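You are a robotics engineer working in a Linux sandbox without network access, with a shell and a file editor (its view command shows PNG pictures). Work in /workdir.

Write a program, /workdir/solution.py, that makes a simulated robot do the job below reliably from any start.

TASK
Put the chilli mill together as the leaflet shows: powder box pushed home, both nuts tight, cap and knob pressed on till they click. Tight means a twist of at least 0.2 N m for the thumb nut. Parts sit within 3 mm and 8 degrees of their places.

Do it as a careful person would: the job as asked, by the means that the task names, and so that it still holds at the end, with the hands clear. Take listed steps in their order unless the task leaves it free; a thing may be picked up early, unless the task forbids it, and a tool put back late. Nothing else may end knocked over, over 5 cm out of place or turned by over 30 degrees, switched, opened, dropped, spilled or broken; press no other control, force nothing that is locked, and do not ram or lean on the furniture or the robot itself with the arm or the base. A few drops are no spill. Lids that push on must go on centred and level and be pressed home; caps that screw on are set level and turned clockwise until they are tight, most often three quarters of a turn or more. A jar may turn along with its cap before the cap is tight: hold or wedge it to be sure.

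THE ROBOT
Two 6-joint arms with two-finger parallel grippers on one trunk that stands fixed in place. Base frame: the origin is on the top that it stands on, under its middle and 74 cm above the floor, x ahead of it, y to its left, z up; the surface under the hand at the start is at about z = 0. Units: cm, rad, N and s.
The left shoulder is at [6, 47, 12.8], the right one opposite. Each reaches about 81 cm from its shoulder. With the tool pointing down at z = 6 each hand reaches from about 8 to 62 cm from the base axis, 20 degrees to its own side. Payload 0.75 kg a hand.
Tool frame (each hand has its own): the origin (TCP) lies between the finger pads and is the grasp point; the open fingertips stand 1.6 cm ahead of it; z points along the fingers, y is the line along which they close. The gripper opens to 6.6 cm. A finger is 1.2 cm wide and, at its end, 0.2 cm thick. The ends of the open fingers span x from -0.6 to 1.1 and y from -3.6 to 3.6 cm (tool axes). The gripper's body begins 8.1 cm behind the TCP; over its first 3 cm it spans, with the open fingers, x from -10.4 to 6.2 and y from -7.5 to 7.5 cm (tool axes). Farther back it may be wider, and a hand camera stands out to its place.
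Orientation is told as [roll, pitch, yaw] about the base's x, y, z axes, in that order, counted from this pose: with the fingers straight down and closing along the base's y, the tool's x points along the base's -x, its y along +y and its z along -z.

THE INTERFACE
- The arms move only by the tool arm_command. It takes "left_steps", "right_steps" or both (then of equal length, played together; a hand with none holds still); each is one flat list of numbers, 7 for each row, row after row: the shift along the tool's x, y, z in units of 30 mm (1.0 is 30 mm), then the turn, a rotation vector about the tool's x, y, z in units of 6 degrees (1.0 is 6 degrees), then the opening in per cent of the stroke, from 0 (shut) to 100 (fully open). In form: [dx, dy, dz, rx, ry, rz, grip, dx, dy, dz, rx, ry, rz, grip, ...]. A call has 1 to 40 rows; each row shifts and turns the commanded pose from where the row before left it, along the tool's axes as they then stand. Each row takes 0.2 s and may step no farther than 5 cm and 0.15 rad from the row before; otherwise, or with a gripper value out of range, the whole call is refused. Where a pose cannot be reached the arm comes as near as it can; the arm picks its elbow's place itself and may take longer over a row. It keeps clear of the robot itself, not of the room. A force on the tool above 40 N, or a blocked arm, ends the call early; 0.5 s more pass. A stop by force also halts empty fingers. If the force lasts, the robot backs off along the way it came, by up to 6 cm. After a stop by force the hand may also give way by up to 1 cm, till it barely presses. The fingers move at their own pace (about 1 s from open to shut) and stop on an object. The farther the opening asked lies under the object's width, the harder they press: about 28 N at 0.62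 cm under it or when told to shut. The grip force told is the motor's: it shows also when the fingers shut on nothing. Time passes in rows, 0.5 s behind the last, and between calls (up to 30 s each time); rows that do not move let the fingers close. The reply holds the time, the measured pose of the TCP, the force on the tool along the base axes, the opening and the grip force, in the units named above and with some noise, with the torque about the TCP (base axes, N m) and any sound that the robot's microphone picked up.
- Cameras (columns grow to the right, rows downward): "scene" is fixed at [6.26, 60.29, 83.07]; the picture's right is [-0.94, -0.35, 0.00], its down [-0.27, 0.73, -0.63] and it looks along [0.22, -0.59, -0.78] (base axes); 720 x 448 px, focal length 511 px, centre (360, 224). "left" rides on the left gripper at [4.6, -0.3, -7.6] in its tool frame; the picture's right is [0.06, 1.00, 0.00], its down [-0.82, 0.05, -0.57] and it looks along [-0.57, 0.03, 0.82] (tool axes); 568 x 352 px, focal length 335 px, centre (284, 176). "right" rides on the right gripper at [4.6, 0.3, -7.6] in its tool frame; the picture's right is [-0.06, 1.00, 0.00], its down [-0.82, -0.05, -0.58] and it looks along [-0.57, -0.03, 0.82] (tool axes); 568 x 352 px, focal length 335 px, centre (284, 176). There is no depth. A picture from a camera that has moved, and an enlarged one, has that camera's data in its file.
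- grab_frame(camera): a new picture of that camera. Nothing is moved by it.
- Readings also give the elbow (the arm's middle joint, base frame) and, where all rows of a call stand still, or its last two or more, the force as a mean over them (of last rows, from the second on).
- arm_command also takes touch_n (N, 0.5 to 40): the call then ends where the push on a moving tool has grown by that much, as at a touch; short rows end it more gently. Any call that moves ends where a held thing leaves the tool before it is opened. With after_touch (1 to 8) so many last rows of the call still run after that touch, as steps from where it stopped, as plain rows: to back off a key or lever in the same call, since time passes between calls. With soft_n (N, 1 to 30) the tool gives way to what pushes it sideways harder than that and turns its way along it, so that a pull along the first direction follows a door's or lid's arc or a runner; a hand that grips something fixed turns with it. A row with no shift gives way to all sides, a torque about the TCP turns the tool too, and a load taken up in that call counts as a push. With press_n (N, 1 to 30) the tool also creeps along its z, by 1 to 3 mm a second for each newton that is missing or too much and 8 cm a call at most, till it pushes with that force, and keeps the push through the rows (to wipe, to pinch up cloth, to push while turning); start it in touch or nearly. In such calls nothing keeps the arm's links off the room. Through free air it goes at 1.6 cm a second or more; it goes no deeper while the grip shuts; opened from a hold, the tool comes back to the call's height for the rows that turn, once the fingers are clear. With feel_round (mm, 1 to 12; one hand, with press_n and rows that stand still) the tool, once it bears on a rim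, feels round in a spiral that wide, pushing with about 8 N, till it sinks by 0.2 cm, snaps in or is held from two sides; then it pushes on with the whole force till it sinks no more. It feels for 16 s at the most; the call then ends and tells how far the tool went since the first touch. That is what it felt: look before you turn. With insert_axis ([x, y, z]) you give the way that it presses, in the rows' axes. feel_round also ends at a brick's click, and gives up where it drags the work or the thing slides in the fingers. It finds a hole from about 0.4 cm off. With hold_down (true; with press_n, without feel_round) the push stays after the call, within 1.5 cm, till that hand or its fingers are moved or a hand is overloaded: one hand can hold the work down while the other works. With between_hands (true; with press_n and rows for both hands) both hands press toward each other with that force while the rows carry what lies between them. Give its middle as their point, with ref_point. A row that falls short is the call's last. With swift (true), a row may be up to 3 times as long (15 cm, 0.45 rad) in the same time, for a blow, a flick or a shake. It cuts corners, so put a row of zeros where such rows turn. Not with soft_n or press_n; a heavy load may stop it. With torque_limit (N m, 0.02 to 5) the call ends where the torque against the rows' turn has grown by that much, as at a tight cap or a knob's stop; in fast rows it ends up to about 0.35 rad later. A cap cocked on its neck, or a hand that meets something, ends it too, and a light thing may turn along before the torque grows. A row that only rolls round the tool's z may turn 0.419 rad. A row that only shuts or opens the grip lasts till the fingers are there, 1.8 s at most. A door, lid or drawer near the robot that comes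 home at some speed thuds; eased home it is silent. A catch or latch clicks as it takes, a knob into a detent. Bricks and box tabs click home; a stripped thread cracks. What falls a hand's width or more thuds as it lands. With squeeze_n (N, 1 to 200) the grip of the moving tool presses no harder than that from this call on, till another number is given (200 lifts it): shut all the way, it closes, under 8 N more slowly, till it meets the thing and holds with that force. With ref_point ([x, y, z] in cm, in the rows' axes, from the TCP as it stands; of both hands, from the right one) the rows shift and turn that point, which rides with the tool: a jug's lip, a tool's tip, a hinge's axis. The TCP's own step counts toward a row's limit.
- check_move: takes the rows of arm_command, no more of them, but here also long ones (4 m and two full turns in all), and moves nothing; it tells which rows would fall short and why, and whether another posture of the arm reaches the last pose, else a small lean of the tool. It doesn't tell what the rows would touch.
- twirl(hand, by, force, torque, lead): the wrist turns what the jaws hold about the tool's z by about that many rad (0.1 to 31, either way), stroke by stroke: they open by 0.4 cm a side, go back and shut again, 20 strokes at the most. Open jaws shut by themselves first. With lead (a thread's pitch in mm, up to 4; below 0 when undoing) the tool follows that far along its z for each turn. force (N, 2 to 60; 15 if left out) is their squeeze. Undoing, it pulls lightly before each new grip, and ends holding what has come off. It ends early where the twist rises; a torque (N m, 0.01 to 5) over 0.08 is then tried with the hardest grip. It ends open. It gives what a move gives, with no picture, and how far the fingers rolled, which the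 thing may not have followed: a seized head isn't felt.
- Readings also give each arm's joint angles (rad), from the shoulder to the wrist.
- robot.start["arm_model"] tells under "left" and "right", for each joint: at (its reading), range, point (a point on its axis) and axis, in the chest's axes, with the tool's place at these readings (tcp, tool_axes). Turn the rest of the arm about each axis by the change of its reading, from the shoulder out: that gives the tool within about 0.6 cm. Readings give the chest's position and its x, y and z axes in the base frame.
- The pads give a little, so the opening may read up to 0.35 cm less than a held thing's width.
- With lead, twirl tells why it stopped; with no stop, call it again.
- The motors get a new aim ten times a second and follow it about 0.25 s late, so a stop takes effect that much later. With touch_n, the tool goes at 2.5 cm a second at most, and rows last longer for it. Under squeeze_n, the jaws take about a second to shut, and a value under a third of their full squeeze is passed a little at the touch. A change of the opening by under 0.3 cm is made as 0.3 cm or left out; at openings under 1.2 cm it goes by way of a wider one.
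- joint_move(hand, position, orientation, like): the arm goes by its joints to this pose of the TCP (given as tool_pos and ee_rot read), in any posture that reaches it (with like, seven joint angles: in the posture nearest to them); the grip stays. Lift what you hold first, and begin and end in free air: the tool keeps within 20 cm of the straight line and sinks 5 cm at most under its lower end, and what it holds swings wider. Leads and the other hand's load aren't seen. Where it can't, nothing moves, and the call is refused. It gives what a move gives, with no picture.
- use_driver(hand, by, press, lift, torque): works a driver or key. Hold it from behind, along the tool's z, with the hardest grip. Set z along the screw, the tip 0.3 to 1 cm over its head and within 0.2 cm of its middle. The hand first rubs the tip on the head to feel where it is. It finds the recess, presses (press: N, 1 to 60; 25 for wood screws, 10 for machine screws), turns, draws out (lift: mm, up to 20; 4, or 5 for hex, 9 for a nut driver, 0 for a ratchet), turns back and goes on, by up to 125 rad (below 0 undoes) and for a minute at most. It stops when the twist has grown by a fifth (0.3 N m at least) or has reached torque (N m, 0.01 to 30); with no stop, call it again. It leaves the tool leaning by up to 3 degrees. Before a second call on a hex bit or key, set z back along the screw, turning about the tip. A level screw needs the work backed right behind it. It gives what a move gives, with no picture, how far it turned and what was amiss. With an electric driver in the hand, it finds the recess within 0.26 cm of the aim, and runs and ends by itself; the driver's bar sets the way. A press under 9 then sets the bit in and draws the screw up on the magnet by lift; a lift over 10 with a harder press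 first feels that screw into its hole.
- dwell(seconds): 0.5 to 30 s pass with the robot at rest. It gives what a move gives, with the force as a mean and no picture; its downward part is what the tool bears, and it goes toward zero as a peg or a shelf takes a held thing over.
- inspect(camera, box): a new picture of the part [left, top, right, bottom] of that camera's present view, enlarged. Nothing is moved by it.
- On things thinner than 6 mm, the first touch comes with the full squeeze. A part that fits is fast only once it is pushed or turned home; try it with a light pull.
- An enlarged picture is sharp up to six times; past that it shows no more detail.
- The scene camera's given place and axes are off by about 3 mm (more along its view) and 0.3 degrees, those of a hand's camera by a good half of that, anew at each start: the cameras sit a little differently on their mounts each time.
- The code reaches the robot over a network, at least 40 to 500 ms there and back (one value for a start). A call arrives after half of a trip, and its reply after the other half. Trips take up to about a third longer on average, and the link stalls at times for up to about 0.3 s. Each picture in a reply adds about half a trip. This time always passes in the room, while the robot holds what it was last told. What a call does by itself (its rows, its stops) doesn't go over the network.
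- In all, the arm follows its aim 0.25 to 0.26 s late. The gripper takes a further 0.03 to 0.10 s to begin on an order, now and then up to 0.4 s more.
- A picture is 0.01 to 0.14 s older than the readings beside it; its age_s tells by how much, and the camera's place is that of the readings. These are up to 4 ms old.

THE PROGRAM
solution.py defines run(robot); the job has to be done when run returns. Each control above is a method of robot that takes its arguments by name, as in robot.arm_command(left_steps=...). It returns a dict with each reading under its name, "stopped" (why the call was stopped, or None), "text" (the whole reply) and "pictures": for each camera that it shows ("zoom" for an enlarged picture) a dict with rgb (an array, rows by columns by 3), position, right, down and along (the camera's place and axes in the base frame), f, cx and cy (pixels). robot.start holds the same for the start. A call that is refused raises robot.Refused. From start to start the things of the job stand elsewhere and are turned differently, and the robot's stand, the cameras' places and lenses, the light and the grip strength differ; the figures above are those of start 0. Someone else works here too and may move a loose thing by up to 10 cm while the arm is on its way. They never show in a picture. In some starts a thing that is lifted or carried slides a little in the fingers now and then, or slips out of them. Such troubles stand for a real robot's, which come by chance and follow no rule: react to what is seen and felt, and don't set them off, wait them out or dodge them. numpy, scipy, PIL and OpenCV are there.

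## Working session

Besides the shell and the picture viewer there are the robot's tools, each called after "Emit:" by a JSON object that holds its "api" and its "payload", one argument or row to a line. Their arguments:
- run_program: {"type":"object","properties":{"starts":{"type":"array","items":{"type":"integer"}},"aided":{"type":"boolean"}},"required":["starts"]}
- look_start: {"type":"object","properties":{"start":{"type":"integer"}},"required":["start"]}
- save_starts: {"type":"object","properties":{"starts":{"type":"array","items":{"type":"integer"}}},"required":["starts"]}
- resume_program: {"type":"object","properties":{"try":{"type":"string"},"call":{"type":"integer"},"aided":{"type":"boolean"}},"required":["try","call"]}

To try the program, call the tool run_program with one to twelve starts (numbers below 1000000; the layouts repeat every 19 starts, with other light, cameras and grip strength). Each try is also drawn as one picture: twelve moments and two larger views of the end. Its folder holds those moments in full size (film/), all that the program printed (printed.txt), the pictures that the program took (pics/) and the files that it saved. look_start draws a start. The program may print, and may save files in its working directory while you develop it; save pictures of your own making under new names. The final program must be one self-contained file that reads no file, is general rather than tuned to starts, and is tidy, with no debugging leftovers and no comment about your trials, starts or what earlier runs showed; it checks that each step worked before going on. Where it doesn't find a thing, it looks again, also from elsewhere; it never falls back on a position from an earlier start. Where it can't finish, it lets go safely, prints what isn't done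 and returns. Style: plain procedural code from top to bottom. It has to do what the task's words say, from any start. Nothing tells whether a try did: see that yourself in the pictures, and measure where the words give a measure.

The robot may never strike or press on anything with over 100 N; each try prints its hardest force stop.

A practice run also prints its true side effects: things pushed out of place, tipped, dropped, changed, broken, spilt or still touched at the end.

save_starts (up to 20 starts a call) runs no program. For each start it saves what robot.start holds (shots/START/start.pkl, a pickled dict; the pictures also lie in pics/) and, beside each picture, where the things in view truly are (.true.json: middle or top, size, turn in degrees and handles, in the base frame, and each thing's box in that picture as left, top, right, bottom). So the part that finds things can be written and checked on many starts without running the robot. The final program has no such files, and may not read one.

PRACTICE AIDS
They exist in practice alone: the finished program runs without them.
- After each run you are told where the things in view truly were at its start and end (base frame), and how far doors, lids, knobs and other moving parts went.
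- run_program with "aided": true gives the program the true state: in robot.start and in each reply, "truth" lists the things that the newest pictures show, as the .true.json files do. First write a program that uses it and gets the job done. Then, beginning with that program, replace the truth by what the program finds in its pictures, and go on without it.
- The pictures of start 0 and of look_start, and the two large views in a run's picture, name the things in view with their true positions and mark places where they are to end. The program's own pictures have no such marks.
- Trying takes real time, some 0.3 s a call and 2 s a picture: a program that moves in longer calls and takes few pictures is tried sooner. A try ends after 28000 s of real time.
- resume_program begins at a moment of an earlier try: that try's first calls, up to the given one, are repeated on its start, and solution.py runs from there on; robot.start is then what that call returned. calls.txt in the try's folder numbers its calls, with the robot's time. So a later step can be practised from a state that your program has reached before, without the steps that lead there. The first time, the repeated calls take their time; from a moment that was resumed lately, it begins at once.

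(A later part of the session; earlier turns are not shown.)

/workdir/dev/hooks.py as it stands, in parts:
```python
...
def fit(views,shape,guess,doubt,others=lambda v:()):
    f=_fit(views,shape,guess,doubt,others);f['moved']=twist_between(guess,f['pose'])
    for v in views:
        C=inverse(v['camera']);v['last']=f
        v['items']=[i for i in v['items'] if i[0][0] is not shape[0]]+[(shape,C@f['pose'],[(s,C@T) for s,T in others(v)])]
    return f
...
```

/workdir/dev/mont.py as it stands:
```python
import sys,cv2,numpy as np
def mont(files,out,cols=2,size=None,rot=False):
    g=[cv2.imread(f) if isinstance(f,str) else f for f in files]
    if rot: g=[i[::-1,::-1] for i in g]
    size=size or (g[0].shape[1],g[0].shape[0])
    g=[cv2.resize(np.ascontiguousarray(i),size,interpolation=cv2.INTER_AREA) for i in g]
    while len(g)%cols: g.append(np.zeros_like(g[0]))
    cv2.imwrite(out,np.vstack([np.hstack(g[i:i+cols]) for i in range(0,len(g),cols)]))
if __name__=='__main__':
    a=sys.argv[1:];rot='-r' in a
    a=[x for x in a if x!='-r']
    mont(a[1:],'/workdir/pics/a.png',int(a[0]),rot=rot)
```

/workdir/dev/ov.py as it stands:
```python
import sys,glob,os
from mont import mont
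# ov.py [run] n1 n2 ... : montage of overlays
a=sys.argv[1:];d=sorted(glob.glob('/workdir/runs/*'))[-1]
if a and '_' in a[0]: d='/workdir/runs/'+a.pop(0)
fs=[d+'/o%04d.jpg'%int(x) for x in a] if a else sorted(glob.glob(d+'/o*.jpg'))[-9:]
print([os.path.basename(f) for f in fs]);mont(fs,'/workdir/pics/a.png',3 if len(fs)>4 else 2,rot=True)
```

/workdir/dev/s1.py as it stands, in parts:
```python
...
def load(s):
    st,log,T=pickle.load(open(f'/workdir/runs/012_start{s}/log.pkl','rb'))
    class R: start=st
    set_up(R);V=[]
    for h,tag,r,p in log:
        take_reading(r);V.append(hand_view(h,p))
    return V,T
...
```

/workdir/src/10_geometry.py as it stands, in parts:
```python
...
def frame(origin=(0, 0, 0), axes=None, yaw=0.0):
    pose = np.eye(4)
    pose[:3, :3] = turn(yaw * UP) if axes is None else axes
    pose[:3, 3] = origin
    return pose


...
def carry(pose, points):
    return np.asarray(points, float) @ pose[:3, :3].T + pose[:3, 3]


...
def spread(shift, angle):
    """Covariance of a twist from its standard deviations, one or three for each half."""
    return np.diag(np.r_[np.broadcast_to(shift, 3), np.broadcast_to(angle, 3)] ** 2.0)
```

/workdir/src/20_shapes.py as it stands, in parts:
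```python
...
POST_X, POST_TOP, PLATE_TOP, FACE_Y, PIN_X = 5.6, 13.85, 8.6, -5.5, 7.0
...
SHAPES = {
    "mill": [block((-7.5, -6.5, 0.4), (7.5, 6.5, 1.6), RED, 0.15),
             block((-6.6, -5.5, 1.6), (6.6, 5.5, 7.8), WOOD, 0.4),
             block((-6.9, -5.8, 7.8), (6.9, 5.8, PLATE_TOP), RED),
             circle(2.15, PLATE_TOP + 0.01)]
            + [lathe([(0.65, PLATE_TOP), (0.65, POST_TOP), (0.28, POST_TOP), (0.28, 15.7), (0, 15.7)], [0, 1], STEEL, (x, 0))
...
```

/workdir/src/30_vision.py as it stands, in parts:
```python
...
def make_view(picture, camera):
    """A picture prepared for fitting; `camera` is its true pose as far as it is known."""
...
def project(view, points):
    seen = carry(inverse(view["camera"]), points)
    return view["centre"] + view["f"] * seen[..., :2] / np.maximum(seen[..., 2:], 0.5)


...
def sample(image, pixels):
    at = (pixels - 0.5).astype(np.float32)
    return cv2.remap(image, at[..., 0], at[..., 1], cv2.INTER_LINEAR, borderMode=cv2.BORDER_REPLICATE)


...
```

```bash
cd /workdir && for s in 6 8; do echo "--- $s"; cut -c1-230 runs/049_start$s/log.txt | awk '/grip box/{f=1} f{print}' | head -60; done
```

```text
--- 6
  72   112   grip box (30.88 29.60 0.48 y-89.8 t0.2) ([30.2, 29.8, 2.4], -89.0, 0, [0.4, 4.4], '@72') <27.16 31.49 3.47 y-89.8 t0.2> cost 0.2 crowd 0.0
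  74   119     seen box (30.94 29.81 0.42 y-89.3 t1.2) 1.24 
  76   120     seen box (30.85 29.81 0.36 y-89.4 t0.2) 1.49 
  84   129   grasp box 1.0 True 1.01
  88   135   gauge box (0.04 -14.02 1.86 y-0.4 t1.6) -> 0.76/75 (0.25 -14.04 2.01 y-0.4 t1.7) 0.86/86 (0.23 -13.91 2.15 y0.1 t0.1) REL [  0.13 -13.91] y0 t2 z[1.8, 6.2] r0.76/209
  96   142   mill r 0.76 198 s3.3 [-0.05 -0.41  0.04] (18.23 2.50 0.03 y176.1 t0.2) ([18.1, 2.5, 7.9], 176.0)
  97   142   gauge box (-0.12 -11.90 1.74 y0.2 t1.8) -> 0.72/63 (-0.10 -12.37 1.74 y0.4 t1.9) 0.80/70 (-0.12 -12.38 1.74 y-0.0 t1.3) REL [ -0.03 -12.43] y0 t4 z[1.1, 6.0] r0.76/197
 101   146   mill r 0.73 174 s12.3 [-0.18 -1.83 -0.  ] (18.01 0.67 0.00 y176.1 t0.0) ([17.9, 0.7, 7.9], 176.0)
 102   146   gauge box (-0.04 -10.50 1.68 y-0.2 t1.0) -> 0.82/76 (-0.15 -12.35 1.74 y-0.1 t1.3) 0.80/72 (-0.15 -12.34 1.74 y-0.2 t1.6) REL [ -0.04 -12.33] y0 t4 z[1.1, 6.0] r0.74/176
 105   148   gauge box (0.28 -11.95 2.73 y-0.6 t1.7) -> 0.72/69 (0.31 -11.98 2.73 y-0.7 t1.7) 0.76/73 (0.37 -11.98 2.67 y-0.1 t0.8) REL [  0.44 -12.  ] y0 t2 z[2.3, 6.7] r0.77/190
 111   153   gauge box (-0.11 -11.72 1.65 y0.4 t1.3) -> 0.73/62 (-0.04 -11.73 1.72 y0.4 t1.4) 0.82/69 (-0.07 -11.65 1.81 y0.2 t0.2) REL [  0.01 -11.63] y1 t2 z[1.5, 5.9] r0.75/186
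 115   157   mill r 0.74 181 s2.1 [ 0.01 -0.17  0.01] (18.02 0.52 0.01 y175.4 t0.1) ([17.9, 0.5, 7.9], 175.0)
 116   157   gauge box (-0.18 -11.26 1.40 y0.3 t3.0) -> 0.72/33 (-0.05 -11.30 1.41 y0.4 t3.1) 0.87/36 (-0.09 -11.26 1.78 y1.2 t3.5) REL [  0.1  -11.44] y2 t2 z[1.5, 5.7] r0.73/182
 118   160   mill r 0.75 185 s2.1 [ 0.02 -0.17  0.01] (18.03 0.51 0.01 y175.4 t0.1) ([17.9, 0.5, 7.9], 175.0)
 119   160   gauge box (0.29 -12.24 2.17 y-0.0 t1.3) -> 0.73/66 (0.31 -12.19 1.94 y0.1 t1.1) 0.75/70 (0.40 -12.32 1.78 y0.6 t0.7) REL [  0.6 -12.6] y1 t1 z[1.4, 5.7] r0.73/182
 126   165   gauge box (-0.11 -12.13 1.60 y0.0 t1.9) -> 0.75/53 (-0.08 -12.20 1.57 y-0.0 t2.2) 0.72/51 (-0.07 -12.23 1.53 y-0.3 t3.4) REL [  0.18 -12.43] y1 t4 z[0.8, 5.8] r0.74/184
 129   168   mill r 0.76 180 s11.7 [-0.14 -1.69  0.  ] (17.87 -0.97 0.01 y174.9 t0.1) ([17.7, -1.0, 7.9], 175.0)
 130   168   gauge box (-0.16 -10.61 1.54 y0.2 t1.7) -> 0.77/51 (-0.05 -12.35 1.50 y1.0 t1.8) 0.78/52 (-0.04 -12.39 1.44 y0.3 t2.7) REL [ -0.02 -12.45] y0 t4 z[0.7, 5.7] r0.76/180
 130   168 TROUBLE <run_path>.Trouble: the box does not go into the mill
 144   190   grip box (30.63 30.99 0.46 y-90.2 t0.3) ([30.0, 31.2, 2.4], -90.0, 0, [0.4, 4.4], '@144') <26.92 32.92 3.44 y-90.2 t0.3> cost 0.2 crowd 0.0
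 146   197     seen box (30.73 31.24 0.45 y-90.0 t1.1) 1.25 
 148   199     seen box (30.65 31.26 0.35 y-90.0 t0.1) 1.50 
 156   208   grasp box 1.0 True 1.01
 160   214   gauge box (0.08 -14.15 1.83 y-0.3 t1.3) -> 0.68/72 (0.21 -14.00 1.86 y-0.2 t1.3) 0.77/82 (0.07 -13.99 1.95 y0.2 t3.2) REL [  0.13 -14.14] y0 t4 z[1.4, 6.2] r0.77/191
 168   221   mill r 0.77 187 s3.8 [-0.04 -0.5   0.01] (17.80 -1.44 0.01 y174.3 t0.0) ([17.7, -1.5, 7.9], 174.0)
 169   221   gauge box (-0.22 -11.88 1.59 y-0.1 t1.5) -> 0.75/75 (-0.09 -12.38 1.58 y0.4 t1.6) 0.75/75 (-0.08 -12.36 1.59 y0.3 t1.5) REL [  0.   -12.47] y0 t2 z[1.3, 5.6] r0.77/187
 174   226   mill r 0.73 194 s12.4 [-0.35 -1.77  0.02] (17.46 -3.19 0.02 y173.9 t0.0) ([17.3, -3.2, 7.9], 174.0)
 175   226   gauge box (-0.04 -10.53 1.70 y0.2 t1.4) -> 0.76/66 (-0.09 -12.31 1.71 y0.4 t1.6) 0.75/66 (-0.05 -12.30 1.68 y0.3 t1.7) REL [ -0.11 -12.38] y0 t3 z[1.2, 5.9] r0.73/193
 178   228   gauge box (0.48 -11.90 2.72 y-0.5 t1.8) -> 0.71/77 (0.52 -11.96 2.69 y-0.4 t1.6) 0.73/79 (0.57 -11.97 2.64 y-0.2 t1.0) REL [  0.57 -12.11] y-1 t0 z[2.4, 6.5] r0.74/204
 185   234   gauge box (-0.14 -11.81 1.76 y0.1 t1.4) -> 0.72/58 (-0.06 -11.82 1.82 y0.1 t1.4) 0.72/60 (-0.02 -11.79 1.82 y0.1 t1.0) REL [ -0.06 -11.87] y0 t1 z[1.5, 5.8] r0.75/206
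 190   237   gauge box (-0.13 -11.22 1.46 y0.7 t2.8) -> 0.70/37 (0.00 -11.24 1.65 y0.8 t2.9) 0.78/41 (0.01 -11.25 1.73 y0.7 t3.1) REL [  0.1  -11.47] y2 t0 z[1.5, 5.6] r0.74/204
 192   240   mill r 0.75 207 s2.1 [ 0.01 -0.16  0.01] (17.47 -3.33 0.01 y173.2 t0.0) ([17.3, -3.4, 7.9], 173.0)
 193   240   gauge box (0.27 -12.32 2.33 y-0.1 t1.4) -> 0.68/73 (0.28 -12.26 2.16 y0.2 t1.4) 0.63/69 (0.32 -12.32 2.10 y0.8 t0.7) REL [  0.44 -12.64] y1 t1 z[1.7, 6.0] r0.75/206
 202   248   mill r 0.73 201 s2.0 [ 0.01 -0.16  0.01] (17.47 -3.33 0.01 y173.2 t0.0) ([17.3, -3.4, 7.9], 173.0)
 203   248   gauge box (-0.20 -12.12 1.78 y0.3 t2.1) -> 0.68/55 (-0.08 -12.22 1.78 y0.1 t2.2) 0.68/57 (-0.04 -12.20 1.76 y-0.1 t2.8) REL [  0.02 -12.49] y0 t2 z[1.3, 5.8] r0.73/201
 206   251   mill r 0.76 181 s12.1 [-0.27 -1.67  0.02] (17.21 -4.81 0.02 y173.5 t0.1) ([17.1, -4.9, 7.9], 174.0)
 207   251   gauge box (0.09 -10.66 1.51 y0.3 t1.6) -> 0.72/52 (-0.05 -12.39 1.51 y0.4 t1.7) 0.68/50 (0.00 -12.35 1.54 y-0.0 t1.7) REL [ -0.1  -12.48] y0 t1 z[1.2, 5.5] r0.75/180
 207   251 TROUBLE <run_path>.Trouble: the box does not go into the mill
 221   273   grip box (29.13 32.21 0.33 y-89.2 t0.2) ([28.4, 32.3, 2.4], -89.0, 0, [0.4, 4.4], '@221') <25.40 34.07 3.32 y-89.2 t0.2> cost 3.7 crowd 3.5
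 223   280     seen box (29.16 32.43 0.45 y-89.3 t1.0) 1.30 
 225   281     seen box (29.09 32.50 0.35 y-89.1 t0.1) 1.43 
 237   292    ! arm_command {} ['stopped in row 6 (left hand): the held thing left the tool; cp is now the measured one']
 240   299   grasp box 1.0 False 2.61
 242   303   grip box (28.95 32.89 0.42 y-91.2 t0.2) ([28.3, 33.0, 2.4], -91.0, 0, [0.4, 4.4], '@242') <25.21 31.07 3.42 y88.8 t0.2> cost 3.3 crowd 2.3
 244   310     seen box (29.08 32.99 0.41 y-90.8 t0.2) 1.35 
 246   311     seen box (28.97 33.03 0.41 y-91.0 t0.4) 1.47 
 254   320   grasp box 1.0 True 1.01
 258   326   gauge box (0.07 -14.18 1.81 y0.1 t1.7) -> 0.71/107 (0.38 -14.01 2.05 y-0.0 t1.6) 0.74/111 (0.42 -13.98 2.10 y0.2 t1.8) REL [  0.28 -14.15] y0 t2 z[1.7, 6.2] r0.77/185
 266   333   mill r 0.81 172 s4.7 [-0.03 -0.56  0.02] (17.15 -5.37 0.02 y174.4 t0.1) ([17.0, -5.5, 7.9], 175.0)
 267   333   gauge box (0.05 -11.77 1.60 y0.7 t1.6) -> 0.59/47 (-0.13 -12.33 1.73 y-0.2 t1.5) 0.67/50 (-0.06 -12.37 1.75 y-0.1 t2.3) REL [ -0.21 -12.47] y0 t1 z[1.4, 5.7] r0.82/173
 270   335   mill r 0.92 118 s11.4 [-0.06 -1.59  0.  ] (17.07 -6.96 0.01 y175.5 t0.0) ([16.9, -7.1, 7.9], 176.0)
 271   335   gauge box (0.12 -10.72 1.58 y0.0 t1.4) -> 0.58/43 (-0.12 -12.25 1.64 y-0.6 t1.4) 0.65/43 (-0.01 -12.27 1.68 y-0.1 t2.3) REL [ -0.23 -12.55] y0 t1 z[1.3, 5.6] r0.92/118
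 274   337   gauge box (0.24 -12.13 2.80 y-1.0 t1.8) -> 0.65/72 (0.27 -12.19 2.70 y-0.7 t1.6) 0.67/75 (0.32 -12.23 2.69 y-0.5 t0.7) REL [  0.17 -12.52] y-1 t1 z[2.3, 6.7] r0.94/118
 283   344   gauge box (-0.04 -12.09 1.38 y0.1 t2.2) -> 0.62/38 (-0.06 -12.05 1.58 y0.0 t2.0) 0.65/39 (0.03 -12.03 1.60 y0.0 t2.7) REL [ -0.13 -12.44] y0 t1 z[1.3, 5.5] r0.95/113
 286   347   mill r 0.98 90 s9.3 [ 0.01 -1.54  0.02] (17.07 -8.46 0.02 y176.5 t0.2) ([16.9, -8.6, 7.9], 177.0)
 287   347   gauge box (0.02 -10.79 1.60 y0.4 t1.2) -> 0.71/47 (-0.08 -12.27 1.57 y-0.2 t1.3) 0.74/49 (-0.01 -12.27 1.57 y-0.1 t2.0) REL [ -0.24 -12.53] y0 t1 z[1.2, 5.5] r0.98/90
 290   349   gauge box (0.07 -12.24 2.58 y-0.6 t2.0) -> 0.60/60 (0.11 -12.31 2.47 y-0.8 t1.8) 0.62/58 (0.17 -12.34 2.48 y-0.9 t1.0) REL [  0.06 -12.61] y-1 t2 z[2.0, 6.5] r0.98/90
 298   356   mill r 0.98 87 s2.5 [ 0.02 -0.41  0.01] (17.09 -8.81 0.01 y176.1 t0.1) ([17.0, -9.0, 7.9], 176.0)
 299   356   gauge box (-0.19 -12.00 1.46 y-0.0 t2.2) -> 0.71/42 (-0.04 -11.93 1.63 y-0.1 t2.0) 0.73/42 (0.05 -11.92 1.63 y0.0 t2.1) REL [  0.07 -12.53] y0 t1 z[1.2, 5.5] r0.98/87
 302   358   mill r 0.98 50 s9.3 [ 0.07 -1.78 -0.07] (17.15 -10.15 -0.07 y176.0 t0.4) ([17.0, -10.3, 7.9], 176.0)
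--- 8
  67    93   grip box (26.41 24.58 0.37 y-89.9 t0.5) ([26.1, 24.3, 2.4], -90.0, 0, [0.4, 4.4], '@67') <22.69 26.50 3.34 y-89.9 t0.5> cost 0.1 crowd 0.0
  69    99     seen box (26.10 24.37 0.51 y-90.0 t0.8) 1.46 
  71   101     seen box (26.06 24.27 0.22 y-90.1 t1.2) 1.61 
  80   110   grasp box 1.0 True 1.01
  84   116   gauge box (0.11 -14.01 2.04 y-0.2 t1.6) -> 0.55/58 (0.11 -13.99 2.20 y-0.1 t1.4) 0.70/70 (0.02 -13.92 2.30 y0.4 t2.2) REL [ -0.   -14.42] y0 t4 z[1.6, 6.4] r0.69/194
  90   120   gauge box (-0.05 -12.02 1.61 y0.1 t1.9) -> 0.63/53 (-0.10 -11.97 1.60 y0.2 t1.8) 0.65/53 (-0.15 -12.01 1.60 y0.3 t2.7) REL [ -0.22 -12.42] y-1 t3 z[1.0, 5.6] r0.69/193
  93   123   mill r 0.70 195 s5.1 [-0.04 -0.71 -0.01] (18.17 -1.36 -0.00 y166.8 t0.2) ([18.2, -1.8, 7.9], 167.0)
  94   123   gauge box (-0.49 -11.25 1.49 y0.3 t2.1) -> 0.59/53 (-0.26 -11.87 1.66 y1.1 t2.0) 0.63/52 (-0.24 -11.89 1.60 y0.1 t3.2) REL [ -0.32 -12.39] y0 t3 z[1.0, 5.5] r0.70/196
  97   126   gauge box (0.88 -12.24 2.19 y-0.8 t0.8) -> 0.67/59 (0.87 -12.32 2.21 y-0.9 t0.9) 0.70/61 (0.89 -12.32 2.15 y-1.2 t0.6) REL [  0.81 -12.85] y-2 t0 z[1.8, 5.8] r0.67/190
 104   131   gauge box (-0.03 -11.93 1.63 y0.1 t1.7) -> 0.67/54 (-0.04 -11.99 1.62 y0.1 t1.8) 0.68/55 (-0.03 -12.00 1.60 y0.1 t2.4) REL [ -0.1  -12.44] y-1 t2 z[1.0, 5.5] r0.69/196
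 107   133   mill r 0.70 194 s4.7 [-0.05 -0.56 -0.03] (18.04 -1.87 -0.02 y165.4 t0.1) ([18.1, -2.2, 7.9], 165.0)
 108   133   gauge box (-0.44 -11.56 1.48 y-0.0 t2.7) -> 0.57/46 (-0.06 -12.09 1.48 y1.2 t2.6) 0.65/52 (-0.04 -12.07 1.47 y0.4 t2.1) REL [ -0.08 -12.45] y0 t2 z[1.0, 5.4] r0.70/194
 111   135   gauge box (0.62 -11.92 2.33 y-0.4 t1.0) -> 0.71/64 (0.57 -11.88 2.28 y-0.2 t1.2) 0.69/63 (0.57 -11.90 2.26 y-0.1 t0.8) REL [  0.62 -12.36] y0 t0 z[1.9, 6.0] r0.68/187
 117   140   gauge box (-0.16 -12.08 1.61 y-0.0 t1.9) -> 0.65/56 (-0.13 -12.09 1.62 y-0.1 t1.9) 0.65/55 (-0.10 -12.06 1.62 y0.1 t2.1) REL [ -0.18 -12.47] y0 t2 z[1.1, 5.5] r0.68/190
 120   142   mill r 0.72 184 s7.3 [-0.19 -0.88 -0.02] (17.81 -2.70 -0.01 y163.6 t0.1) ([17.9, -3.0, 7.9], 163.0)
 121   142   gauge box (-0.52 -11.17 1.53 y-0.2 t2.4) -> 0.61/53 (-0.12 -12.11 1.54 y1.4 t2.3) 0.70/61 (-0.07 -12.07 1.54 y0.7 t2.0) REL [ -0.06 -12.46] y0 t2 z[1.0, 5.5] r0.72/184
 121   142 TROUBLE <run_path>.Trouble: the box does not go into the mill
 135   164   grip box (25.85 25.58 0.30 y-89.0 t0.5) ([25.7, 25.3, 2.4], -89.0, 0, [0.4, 4.4], '@135') <22.10 27.44 3.27 y-89.0 t0.5> cost 0.1 crowd 0.0
 137   170     seen box (25.75 25.31 0.33 y-89.2 t1.0) 1.38 
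 139   172     seen box (25.74 25.20 0.21 y-89.3 t0.6) 1.76 
 147   180   grasp box 1.0 True 1.01
 151   186   gauge box (0.03 -14.11 1.92 y-0.2 t1.4) -> 0.66/68 (0.06 -14.16 2.29 y-0.1 t1.3) 0.67/69 (0.05 -14.08 2.37 y0.2 t1.2) REL [  0.14 -14.49] y1 t2 z[1.9, 6.2] r0.72/189
 158   192   gauge box (-0.13 -12.07 1.64 y0.2 t1.6) -> 0.67/59 (-0.07 -12.09 1.74 y0.2 t1.6) 0.70/63 (-0.05 -12.06 1.76 y0.5 t1.5) REL [  0.04 -12.43] y0 t2 z[1.3, 5.6] r0.72/187
 162   195   mill r 0.73 182 s8.7 [-0.38 -1.16 -0.  ] (17.37 -3.81 -0.00 y162.5 t0.1) ([17.5, -4.1, 7.9], 162.0)
 163   195   gauge box (-0.36 -10.86 1.63 y0.1 t2.3) -> 0.70/61 (-0.23 -12.12 1.68 y0.9 t2.2) 0.68/56 (-0.15 -12.06 1.67 y0.6 t2.1) REL [ -0.09 -12.33] y0 t2 z[1.1, 5.6] r0.73/182
 166   197   gauge box (0.80 -12.10 1.92 y0.1 t0.9) -> 0.58/49 (0.77 -11.82 2.05 y0.0 t1.5) 0.64/53 (0.82 -11.86 1.98 y0.2 t1.3) REL [  0.89 -12.12] y0 t1 z[1.6, 5.8] r0.73/186
 172   202   gauge box (-0.07 -11.60 1.73 y-0.3 t1.1) -> 0.63/52 (0.05 -11.57 1.79 y-0.2 t1.0) 0.64/54 (0.06 -11.52 1.84 y-0.2 t0.5) REL [  0.07 -11.86] y0 t0 z[1.5, 5.6] r0.74/189
 178   206   gauge box (-0.14 -11.17 1.53 y0.5 t2.2) -> 0.65/41 (-0.15 -11.21 1.67 y0.4 t2.2) 0.69/41 (-0.09 -11.13 1.73 y0.2 t2.0) REL [ -0.06 -11.48] y0 t1 z[1.3, 5.6] r0.74/188
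 181   209   gauge box (0.54 -12.58 2.09 y-0.8 t0.3) -> 0.61/53 (0.50 -12.43 2.00 y-0.5 t0.5) 0.66/60 (0.55 -12.47 2.00 y0.1 t1.6) REL [  0.6  -12.84] y0 t1 z[1.6, 5.8] r0.73/185
 189   215   gauge box (-0.02 -12.00 1.80 y0.1 t1.8) -> 0.65/56 (0.01 -12.01 1.79 y-0.0 t1.8) 0.67/59 (0.05 -12.00 1.78 y0.1 t2.0) REL [  0.13 -12.37] y0 t2 z[1.3, 5.6] r0.74/188
 192   217   mill r 0.70 170 s5.9 [-0.19 -0.7  -0.01] (17.13 -4.47 -0.00 y161.1 t0.1) ([17.2, -4.8, 7.9], 161.0)
 193   217   gauge box (-0.42 -11.24 1.49 y0.1 t2.3) -> 0.59/38 (-0.11 -12.09 1.57 y1.2 t2.3) 0.68/45 (-0.04 -12.04 1.57 y0.0 t3.1) REL [ -0.16 -12.43] y0 t1 z[1.0, 5.4] r0.71/170
 193   217 TROUBLE <run_path>.Trouble: the box does not go into the mill
 203   232    ! arm_command {} ['stopped in row 1 (left hand): force passed its limit at 49 N (the readings are from after the stop); cp is now the measured one']
 206   239   grip box (25.93 25.70 0.36 y-87.8 t0.4) ([25.8, 25.3, 2.4], -88.0, 0, [0.4, 4.4], '@206') <22.15 27.48 3.34 y-87.8 t0.4> cost 0.1 crowd 0.0
 208   245     seen box (25.90 25.36 0.34 y-87.9 t1.0) 1.37 
 210   247     seen box (25.84 25.29 0.23 y-88.0 t0.5) 1.75 
 219   256   grasp box 1.0 True 1.01
 223   262   gauge box (-0.01 -13.99 1.80 y0.2 t1.4) -> 0.66/69 (0.04 -14.04 2.18 y0.4 t1.3) 0.68/72 (0.06 -13.95 2.24 y0.7 t1.7) REL [ -0.02 -14.39] y1 t2 z[1.8, 6.1] r0.73/178
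 233   270   gauge box (-0.11 -12.07 1.79 y0.2 t1.8) -> 0.67/58 (-0.08 -12.10 1.86 y0.2 t1.7) 0.68/59 (-0.08 -12.06 1.89 y0.2 t1.4) REL [ -0.16 -12.43] y0 t2 z[1.4, 5.8] r0.73/181
 236   273   mill r 0.69 170 s9.8 [-0.61 -1.32 -0.  ] (16.51 -5.73 -0.00 y160.4 t0.1) ([16.6, -6.1, 7.9], 160.0)
 237   273   gauge box (-0.13 -10.70 1.52 y0.2 t1.9) -> 0.66/44 (-0.15 -12.21 1.63 y0.6 t1.8) 0.71/48 (-0.04 -12.11 1.64 y0.2 t2.8) REL [ -0.13 -12.5 ] y0 t1 z[1.2, 5.4] r0.69/172
 240   275   gauge box (0.87 -12.20 1.84 y0.0 t0.7) -> 0.63/55 (0.87 -12.15 1.80 y0.1 t0.7) 0.66/59 (0.94 -12.18 1.73 y0.4 t1.7) REL [  0.94 -12.53] y0 t1 z[1.3, 5.6] r0.72/191
 250   282   gauge box (0.04 -11.72 1.67 y0.5 t1.1) -> 0.62/40 (0.02 -11.71 1.78 y0.6 t1.1) 0.67/43 (0.06 -11.66 1.81 y0.8 t1.1) REL [  0.14 -12.08] y1 t1 z[1.3, 5.6] r0.71/189
 255   286   gauge box (0.07 -10.44 1.62 y0.2 t1.2) -> 0.69/28 (0.10 -10.43 1.64 y0.1 t1.2) 0.67/27 (0.21 -10.43 1.67 y-0.4 t2.5) REL [  0.2  -10.78] y0 t2 z[1.1, 5.6] r0.73/192
 268   304   meas box (0.00 -1.90 1.60 y0.0 t0.0) -> 0.60/64 (-0.01 -2.11 1.79 y0.1 t0.3) REL [ 0.03 -2.12] y0 t0 z[1.5, 5.5] r0.77/203 l0.63/128
 268   304 == box REL [ 0.03 -2.12] y0 t0 z[1.5, 5.5]
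 268   304 SAVED box
 271   313   mill r 0.77 131 s0.5 [ 0.08  0.04 -0.06] (16.60 -5.63 -0.03 y160.4 t0.1) ([16.6, -6.1, 7.9], 160.0)
 273   314   grip spindle (40.33 22.21 0.69 y0.2 t0.1) ([40.3, 21.8, 7.5], -90.0, 0, [0.8, 14.2], '@273') <40.51 22.21 10.29 y0.2 t0.1> cost inf crowd 0.0
 273   314 TROUBLE <run_path>.Trouble: the spindle lies out of reach
 275   316   grip spindle (40.29 22.17 0.73 y0.1 t0.1) ([40.3, 21.8, 7.5], -90.0, 0, [0.8, 14.2], '@275') <40.50 22.17 10.33 y0.1 t0.1> cost inf crowd 0.0
 275   316 TROUBLE <run_path>.Trouble: the spindle lies out of reach
 277   317   grip spindle (40.23 22.21 0.77 y-0.1 t0.0) ([40.3, 21.8, 7.5], -90.0, 0, [0.8, 14.2], '@277') <40.42 22.21 10.37 y-0.1 t0.0> cost inf crowd 0.0
 277   317 TROUBLE <run_path>.Trouble: the spindle lies out of reach
 277   317 == spindle REL [-12.73 -34.32] y110 t0 z[0.8, 14.2]
```

```bash
cd /workdir/dev && python3 ov.py 049_start6 87 88 96 97
```

```text
['o0087.jpg', 'o0088.jpg', 'o0096.jpg', 'o0097.jpg']
```

View /workdir/pics/a.png

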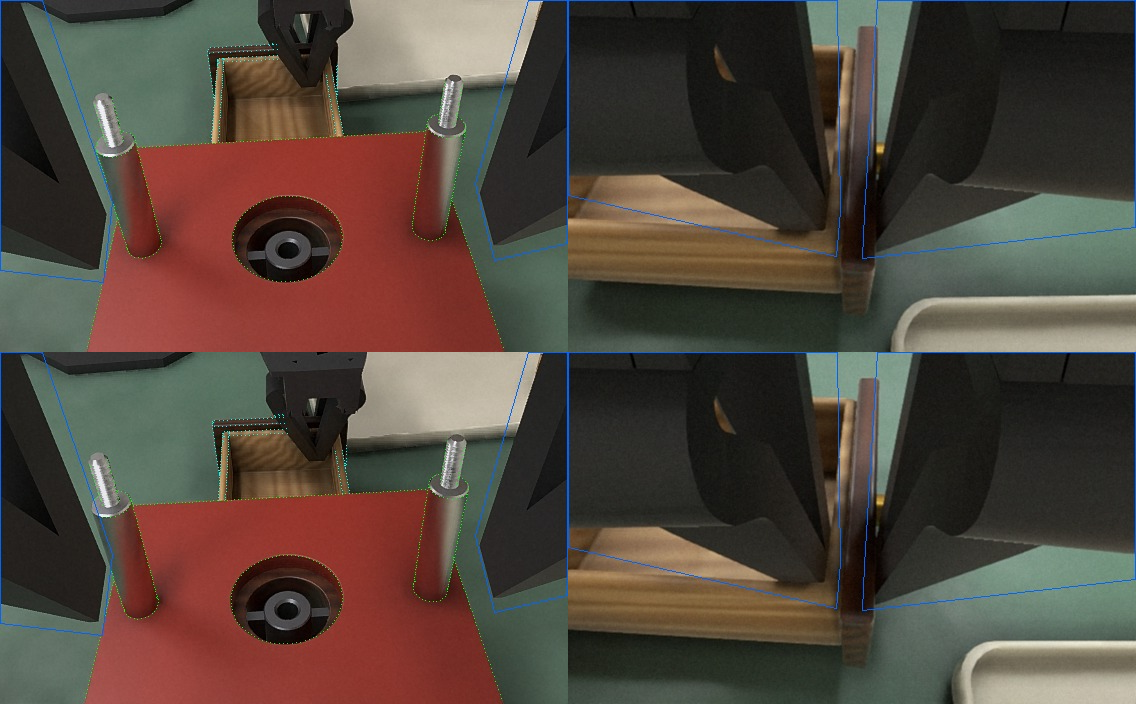

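```bash
cd /workdir/dev && cat > f2.py <<'E'
from src import *
ims=[]
for s,n in ((14,16),(8,16),(6,16),(4,8)):
    d='/workdir/runs/049_start%d'%s
    k,p,T,held,fitted,M,w=pickle.load(open('%s/v%04d.pkl'%(d,n),'rb'))
    v=make_view(p,k['camera']);v.update(k)
    t=T['chilli mill'];M=frame(t['centre'][:2]+[0],yaw=np.radians(t['yaw']))
    f=fit([v],SHAPES['mill'],M,spread((1.5,1.5,.5),(.03,.03,.05)));M=f['pose']
    x,z=np.meshgrid(np.arange(-8,8,.02),np.arange(8.6,0,-.02))
    px=project(v,carry(M,np.dstack([x,0*x+FACE_Y,z])))
    im=sample(np.ascontiguousarray(p['rgb'][...,::-1]),px);im=np.clip((im/255.)**.6*300,0,255).astype(np.uint8)
    for X in (-3.6,3.6): im[::6,int((X+8)/.02)]=(0,255,0)
    for Z in (1.6,5.1): im[int((8.6-Z)/.02),::6]=(0,255,0)
    ims.append(im)
cv2.imwrite('../pics/a.png',np.vstack([np.hstack(ims[:2]),np.hstack(ims[2:])]))
E
python3 f2.py; cd ..; for s in 0 4 13 14; do echo "--- $s"; grep -E 'box' runs/049_start$s/log.txt | grep -E 'gauge|meas' | cut -c1-200; done
```

```text
--- 0
  78   118   gauge box (0.07 -14.08 2.02 y-0.1 t1.7) -> 0.70/75 (0.02 -14.18 2.34 y-0.2 t1.7) 0.74/77 (-0.02 -14.08 2.45 y-0.1 t1.6) REL [ -0.07 -14.29] y0 t2 z[2.0, 6.5] r0.73/207
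  88   126   gauge box (-0.04 -11.66 1.75 y0.3 t1.3) -> 0.74/64 (-0.14 -12.24 1.82 y0.2 t1.3) 0.75/63 (-0.21 -12.24 1.87 y-0.0 t1.6) REL [ -0.25 -12.49] y0 t2 z[1.4, 5.8] r0.76/210
  92   129   gauge box (-0.06 -10.62 1.71 y0.2 t1.3) -> 0.71/62 (-0.14 -12.28 1.80 y0.4 t1.4) 0.73/66 (-0.19 -12.23 1.87 y-0.1 t1.0) REL [ -0.15 -12.41] y0 t2 z[1.4, 5.8] r0.74/185
  95   131   gauge box (0.76 -12.01 2.60 y-0.8 t1.6) -> 0.72/65 (0.76 -12.06 2.55 y-0.8 t1.4) 0.73/67 (0.76 -12.03 2.59 y-0.5 t2.3) REL [  0.76 -12.36] y-1 t1 z[2.2, 6.4] r0.75/191
 101   136   gauge box (-0.14 -11.71 1.69 y-0.2 t1.0) -> 0.77/65 (-0.14 -11.73 1.75 y-0.2 t1.2) 0.74/62 (-0.17 -11.67 1.82 y-0.2 t0.8) REL [ -0.13 -11.9 ] y0 t0 z[1.5, 5.6] r0.75/194
 106   140   gauge box (-0.19 -11.33 1.39 y0.0 t2.8) -> 0.63/38 (-0.15 -11.39 1.50 y-0.0 t2.9) 0.69/42 (-0.19 -11.32 1.60 y-0.6 t1.9) REL [ -0.19 -11.61] y0 t2 z[1.2, 5.6] r0.74/191
 109   143   gauge box (0.47 -12.56 1.93 y-0.6 t0.4) -> 0.72/66 (0.41 -12.54 1.81 y-0.3 t0.3) 0.72/66 (0.41 -12.52 1.87 y0.3 t2.0) REL [  0.43 -12.82] y0 t1 z[1.6, 5.7] r0.75/194
 115   148   gauge box (0.03 -11.55 1.73 y-0.0 t1.1) -> 0.70/57 (0.03 -11.58 1.82 y-0.0 t1.3) 0.71/59 (0.00 -11.51 1.91 y0.3 t0.8) REL [  0.06 -11.87] y1 t1 z[1.5, 5.7] r0.76/194
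 119   151   gauge box (-0.00 -10.73 1.69 y-0.1 t1.0) -> 0.72/54 (-0.01 -10.74 1.70 y-0.1 t1.1) 0.71/54 (-0.02 -10.74 1.71 y-0.1 t1.0) REL [  0.02 -11.06] y0 t0 z[1.5, 5.5] r0.76/196
 132   170   meas box (-0.00 -1.90 1.60 y0.0 t0.0) -> 0.47/53 (0.09 -2.13 1.82 y-0.2 t0.3) REL [-0.13 -2.15] y0 t0 z[1.5, 5.5] r0.77/197 l0.48/99
--- 4
  70   112   gauge box (-0.03 -13.98 2.03 y-0.1 t1.3) -> 0.56/57 (0.27 -13.83 1.96 y-0.3 t1.1) 0.68/67 (0.07 -13.86 1.94 y-0.0 t4.6) REL [  0.26 -13.97] y0 t5 z[1.3, 6.2] r0.75/210
  80   121   gauge box (-0.27 -12.02 1.67 y-0.1 t1.6) -> 0.67/57 (-0.14 -12.11 1.81 y-0.2 t1.5) 0.76/66 (-0.18 -12.15 1.75 y-0.9 t3.7) REL [ -0.18 -12.43] y0 t2 z[1.3, 5.8] r0.70/196
  84   124   gauge box (-0.08 -10.48 1.65 y-0.3 t1.0) -> 0.68/65 (-0.04 -12.31 1.60 y0.5 t0.5) 0.71/67 (-0.04 -12.39 1.52 y-0.2 t0.8) REL [ -0.08 -12.4 ] y0 t1 z[1.3, 5.5] r0.72/179
  87   127   gauge box (0.74 -12.14 2.23 y0.1 t0.9) -> 0.63/63 (0.74 -12.14 2.23 y0.1 t1.2) 0.67/66 (0.74 -12.14 2.24 y0.6 t1.5) REL [  0.67 -12.5 ] y0 t2 z[1.9, 6.2] r0.75/193
  93   133   gauge box (-0.11 -11.70 1.66 y0.3 t1.3) -> 0.72/65 (-0.10 -11.65 1.71 y0.1 t1.2) 0.72/65 (-0.11 -11.66 1.71 y-0.0 t1.4) REL [ -0.13 -11.9 ] y0 t1 z[1.5, 5.6] r0.73/189
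  98   137   gauge box (-0.20 -11.26 1.54 y-0.1 t2.4) -> 0.73/67 (-0.06 -11.21 1.71 y-0.2 t2.2) 0.71/66 (-0.08 -11.16 1.77 y-0.1 t1.6) REL [ -0.04 -11.51] y1 t1 z[1.5, 5.7] r0.74/190
 101   140   gauge box (0.31 -12.60 2.05 y0.1 t0.3) -> 0.68/70 (0.33 -12.59 2.01 y0.3 t0.3) 0.66/68 (0.28 -12.55 2.11 y1.5 t1.3) REL [  0.4  -12.95] y2 t1 z[1.6, 6.0] r0.75/191
 108   147   gauge box (0.03 -11.62 1.67 y0.1 t1.1) -> 0.68/63 (0.04 -11.63 1.74 y0.0 t1.0) 0.69/63 (0.01 -11.54 1.84 y1.2 t0.9) REL [  0.08 -11.9 ] y1 t1 z[1.5, 5.6] r0.73/186
 114   152   gauge box (-0.14 -11.16 1.60 y-0.1 t2.3) -> 0.70/62 (-0.09 -11.14 1.71 y-0.0 t2.1) 0.69/62 (-0.13 -11.03 1.83 y0.4 t1.3) REL [  0.04 -11.45] y2 t1 z[1.5, 5.6] r0.76/194
 144   200   gauge box (-0.03 -14.01 2.04 y0.0 t1.3) -> 0.64/69 (0.63 -14.12 2.19 y1.5 t1.1) 0.65/71 (0.63 -14.02 2.30 y1.8 t0.7) REL [  0.59 -14.11] y2 t1 z[1.9, 6.2] r0.76/194
 150   205   gauge box (-0.04 -11.60 1.68 y-0.2 t1.2) -> 0.66/58 (-0.04 -11.53 1.69 y-0.1 t1.0) 0.70/63 (-0.07 -11.44 1.81 y0.5 t0.4) REL [ -0.02 -11.57] y0 t1 z[1.5, 5.7] r0.77/197
 154   208   gauge box (0.09 -10.65 1.69 y0.1 t1.1) -> 0.63/52 (0.11 -10.63 1.74 y0.1 t1.0) 0.65/53 (0.08 -10.52 1.86 y0.6 t0.4) REL [  0.11 -10.69] y0 t1 z[1.6, 5.7] r0.75/192
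 167   229   meas box (-0.00 -1.90 1.60 y0.0 t0.0) -> 0.52/61 (-0.05 -2.07 1.77 y0.4 t0.4) REL [-0.05 -2.12] y0 t0 z[1.5, 5.5] r0.76/194 l0.55/116
--- 13
  76   107   gauge box (-0.06 -14.10 1.99 y-0.2 t1.3) -> 0.69/68 (0.13 -14.18 2.26 y-0.3 t1.4) 0.70/69 (0.14 -14.07 2.36 y-0.4 t0.6) REL [  0.25 -14.31] y0 t1 z[2.0, 6.3] r0.72/204
  82   111   gauge box (0.04 -11.60 1.71 y-0.2 t1.0) -> 0.77/60 (0.01 -11.56 1.67 y-0.0 t1.2) 0.76/59 (-0.00 -11.53 1.69 y0.5 t1.3) REL [  0.1 -11.7] y0 t1 z[1.5, 5.6] r0.80/226
  86   113   gauge box (0.03 -10.62 1.63 y-0.1 t1.1) -> 0.71/51 (0.03 -10.64 1.58 y-0.0 t1.2) 0.71/51 (0.03 -10.62 1.59 y0.4 t1.5) REL [  0.11 -10.8 ] y0 t0 z[1.5, 5.6] r0.79/223
  99   131   meas box (-0.00 -1.90 1.60 y0.0 t0.0) -> 0.61/73 (0.11 -2.10 1.81 y-0.5 t0.4) REL [-0.04 -2.1 ] y0 t0 z[1.5, 5.5] r0.74/208 l0.61/129
--- 14
  71   117   gauge box (0.17 -13.94 2.04 y-0.2 t1.3) -> 0.74/71 (0.28 -13.87 2.11 y-0.2 t1.2) 0.73/70 (0.25 -13.78 2.24 y-0.2 t0.9) REL [  0.18 -13.68] y-1 t2 z[1.9, 6.3] r0.73/206
  77   122   gauge box (-0.03 -11.58 1.71 y-0.2 t1.2) -> 0.66/53 (-0.09 -11.53 1.69 y-0.2 t1.3) 0.71/57 (-0.15 -11.55 1.72 y-0.5 t1.2) REL [ -0.17 -11.39] y-1 t2 z[1.5, 5.9] r0.74/208
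  81   126   gauge box (0.04 -10.65 1.61 y-0.2 t1.1) -> 0.65/50 (0.01 -10.61 1.63 y-0.3 t1.3) 0.80/59 (-0.00 -10.70 1.56 y-1.0 t1.9) REL [ -0.03 -10.41] y-1 t1 z[1.5, 5.8] r0.73/206
  94   147   meas box (-0.00 -1.90 1.60 y0.0 t0.0) -> 0.48/61 (-0.06 -2.13 1.92 y0.7 t0.6) REL [-0.03 -2.09] y0 t0 z[1.5, 5.5] r0.73/193 l0.41/91
```

View /workdir/pics/a.png

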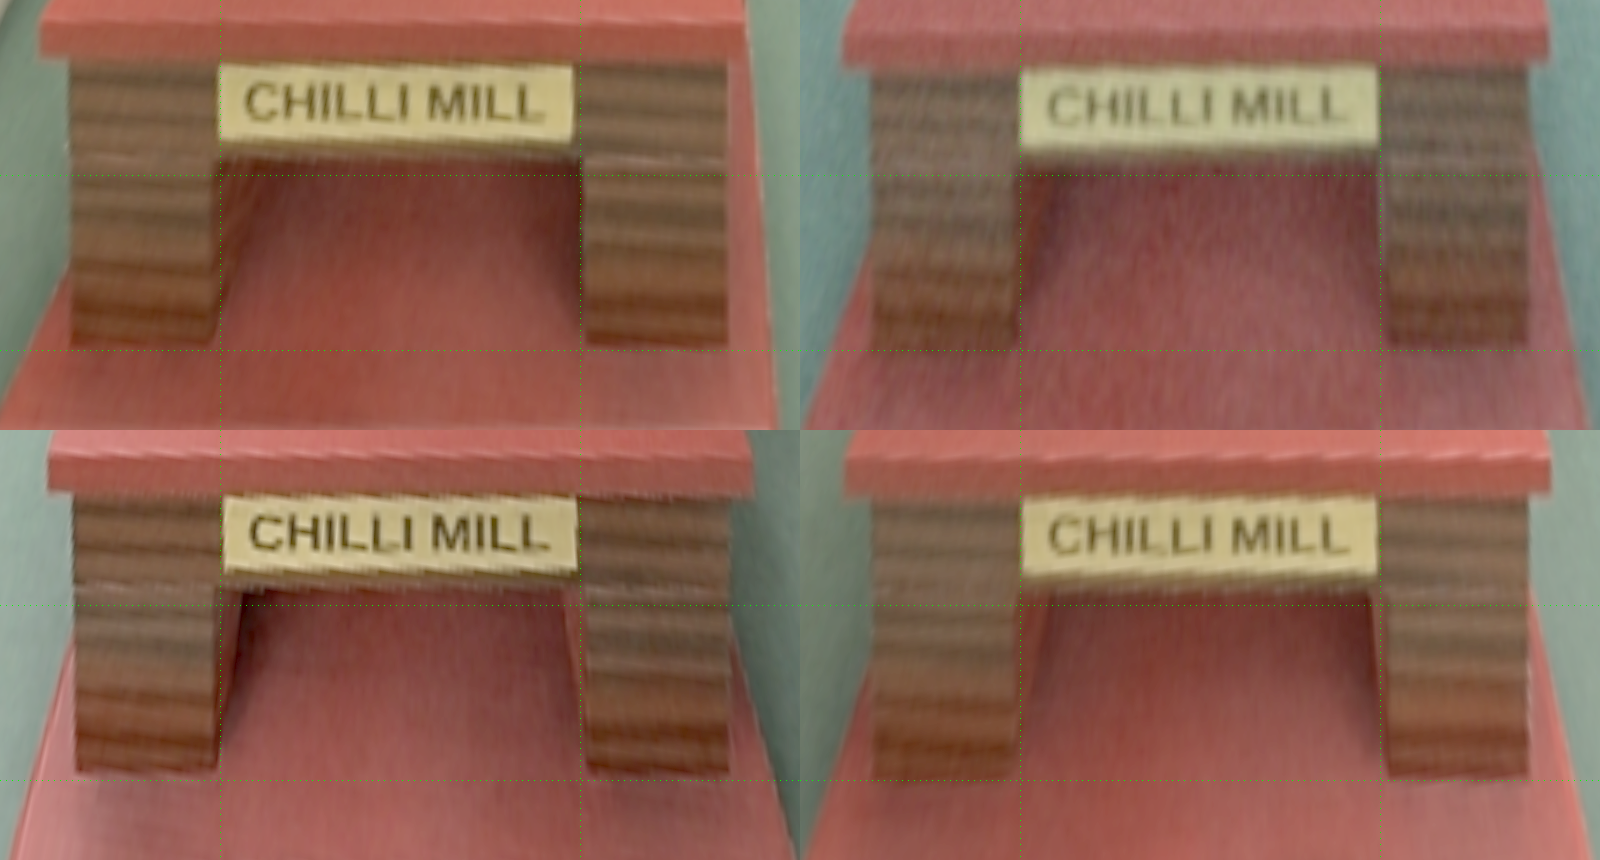

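```bash
cd /workdir && echo '--- 14'; cut -c1-230 runs/049_start14/log.txt | awk '/grip ring/{f=1} f{print}' | head -24;  echo '--- 13'; cut -c1-230 runs/049_start13/log.txt | awk '/SAVED crank/{f=1} f{print}' | head -40
```

```text
--- 14
 136   207   grip ring (24.00 37.58 0.28 y-0.0 t0.1) ([24.8, 37.3, 1.5], -92.0, 0, [0.4, 2.5], '@136') <24.00 37.56 3.02 y-112.5 t40.1> cost 1.5 crowd 0.0
 138   214     seen ring (24.40 37.24 0.28 y-0.0 t0.3) 1.70 
 140   215     seen ring (24.40 37.31 0.33 y-0.0 t0.7) 1.75 
 152   230   grasp ring 4.2 True 3.99
 158   239   gauge ring (-0.09 0.19 11.52 y-157.4 t0.5) -> 0.46/74 (-0.23 0.02 11.33 y-157.3 t0.7) 0.68/104 (-0.24 0.06 11.41 y-156.6 t4.2) REL [-0.12  0.07] y109 t3 z[11.1, 13.5] r0.75/271 l0.64/162
 165   246   gauge ring (0.05 0.07 9.30 y-158.0 t0.4) -> 0.57/91 (0.05 0.11 9.21 y-158.1 t0.8) 0.57/91 (0.05 0.09 9.22 y-158.2 t1.4) REL [0.07 0.12] y108 t1 z[9.1, 11.2] r0.75/260 l0.49/94
 168   251   enter 0.80 True in 3 calls (-0.05 0.19 8.25 y-156.6 t1.2) [1.3, -5.7, 6.1] 3.99
 170   254   lowered (-0.08 0.26 8.04 y-156.9 t1.8) [-0.5, -5.3, 4.7] 3.99
 175   258   meas ring (0.00 0.00 7.80 y-157.5 t0.0) -> 0.39/42 (-0.04 0.18 7.94 y-157.5 t1.4) REL [0.07 0.12] y109 t11 z[7.6, 10.7] r0.73/286 l0.53/132
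 175   258 TROUBLE <run_path>.Trouble: the ring is not in its place
 193   293 TROUBLE <run_path>.Trouble: the ring was not found
 211   323 TROUBLE <run_path>.Trouble: the ring was not found
 211   323 == ring REL [0.07 0.12] y109 t11 z[7.6, 10.7]
--- 13
 641   790 SAVED crank
 643   794   grip cap (25.32 -29.92 0.39 y-0.0 t0.0) ([24.5, -29.7, 1.4], -87.0, 0, [0.4, 2.4], '@643') <25.46 -29.78 2.44 y45.0 t0.0> cost 0.0 crowd 0.0
 645   798     seen cap (25.30 -29.69 0.33 y-0.0 t0.0) 0.72 
 647   799     seen cap (25.07 -29.85 0.51 y-0.0 t0.1) 0.97 
 655   808   grasp cap 1.8 True 1.69
 660   814   gauge cap (0.07 0.01 20.66 y135.4 t0.3) -> 0.75/19 (0.06 0.21 20.78 y135.4 t0.3) 0.53/14 (-0.51 0.25 21.17 y135.5 t3.7) REL [-0.01  0.2 ] y49 t0 z[20.6, 22.6] l0.72/372 r0.69/176
 663   816   gauge cap (0.04 0.03 20.40 y135.1 t0.6) -> 0.87/21 (0.07 0.05 20.48 y135.0 t0.6) 0.86/21 (0.11 0.06 20.49 y135.0 t2.1) REL [ 0. -0.] y49 t0 z[20.2, 22.3] l0.71/364 r0.71/182
 667   820   enter 1.45 True in 4 calls (-0.01 -0.02 19.02 y135.1 t1.7) [2.1, 8.0, 3.7] 1.69
 669   822   lowered (-0.01 -0.00 18.55 y135.1 t1.9) [-2.3, -12.2, -6.1] 1.69
 688   840    ! arm_command {} ['heard: snap']
 693   846   meas cap (0.00 0.00 18.15 y135.0 t0.0) -> 0.73/41 (-0.01 0.09 18.32 y135.0 t0.8) REL [ 0. -0.] y50 t0 z[18.2, 20.2] l0.70/338 r0.65/261
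 693   846 == cap REL [ 0. -0.] y50 t0 z[18.2, 20.2]
 693   846 SAVED cap
 695   849   grip knob (34.85 -28.36 0.36 y0.0 t0.1) ([33.9, -28.2, 2.2], -87.0, 0, [0.4, 3.9], '@695') <35.03 -28.28 3.56 y22.5 t0.1> cost 0.0 crowd 0.0
 697   852     seen knob (34.42 -28.47 0.61 y0.0 t0.0) 2.84 
 699   853     seen knob (34.42 -28.49 0.72 y-0.0 t0.1) 2.73 
 711   864   grasp knob 2.65 True 2.5
 716   869   gauge knob (-0.14 7.03 21.00 y157.4 t0.3) -> 0.43/29 (-0.66 7.22 21.19 y157.4 t0.4) 0.47/32 (-0.69 7.18 21.19 y157.7 t1.2) REL [-0.68  7.17] y73 t4 z[20.9, 24.6] l0.73/372 r0.67/131
 722   874   gauge knob (0.02 7.25 19.54 y157.4 t1.1) -> 0.39/27 (0.01 7.20 19.51 y157.4 t1.1) 0.55/35 (0.04 7.14 19.52 y157.2 t2.9) REL [-0.08  7.21] y73 t2 z[19.3, 22.9] l0.73/372 r0.57/107
 727   882   enter 2.00 True in 5 calls (0.20 7.24 18.29 y157.4 t1.1) [-1.8, -2.4, -1.3] 2.5
 729   884   lowered (0.19 7.22 17.53 y157.5 t1.1) [0.7, 8.0, 10.0] 2.5
 749   903    ! arm_command {} ['heard: pop']
 753   906    ! arm_command {} ['heard: snap']
 758   912   meas knob (-0.03 7.16 16.98 y157.5 t0.0) -> 0.71/44 (0.24 7.22 17.09 y157.5 t0.4) REL [0.23 7.12] y74 t3 z[16.8, 20.5] l0.72/368 r0.47/142
 758   912 TROUBLE <run_path>.Trouble: the knob has not clicked home
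 776   937 TROUBLE <run_path>.Trouble: the knob was not found
 794   960 TROUBLE <run_path>.Trouble: the knob was not found
 794   960 == knob REL [0.23 7.12] y74 t3 z[16.8, 20.5]
```

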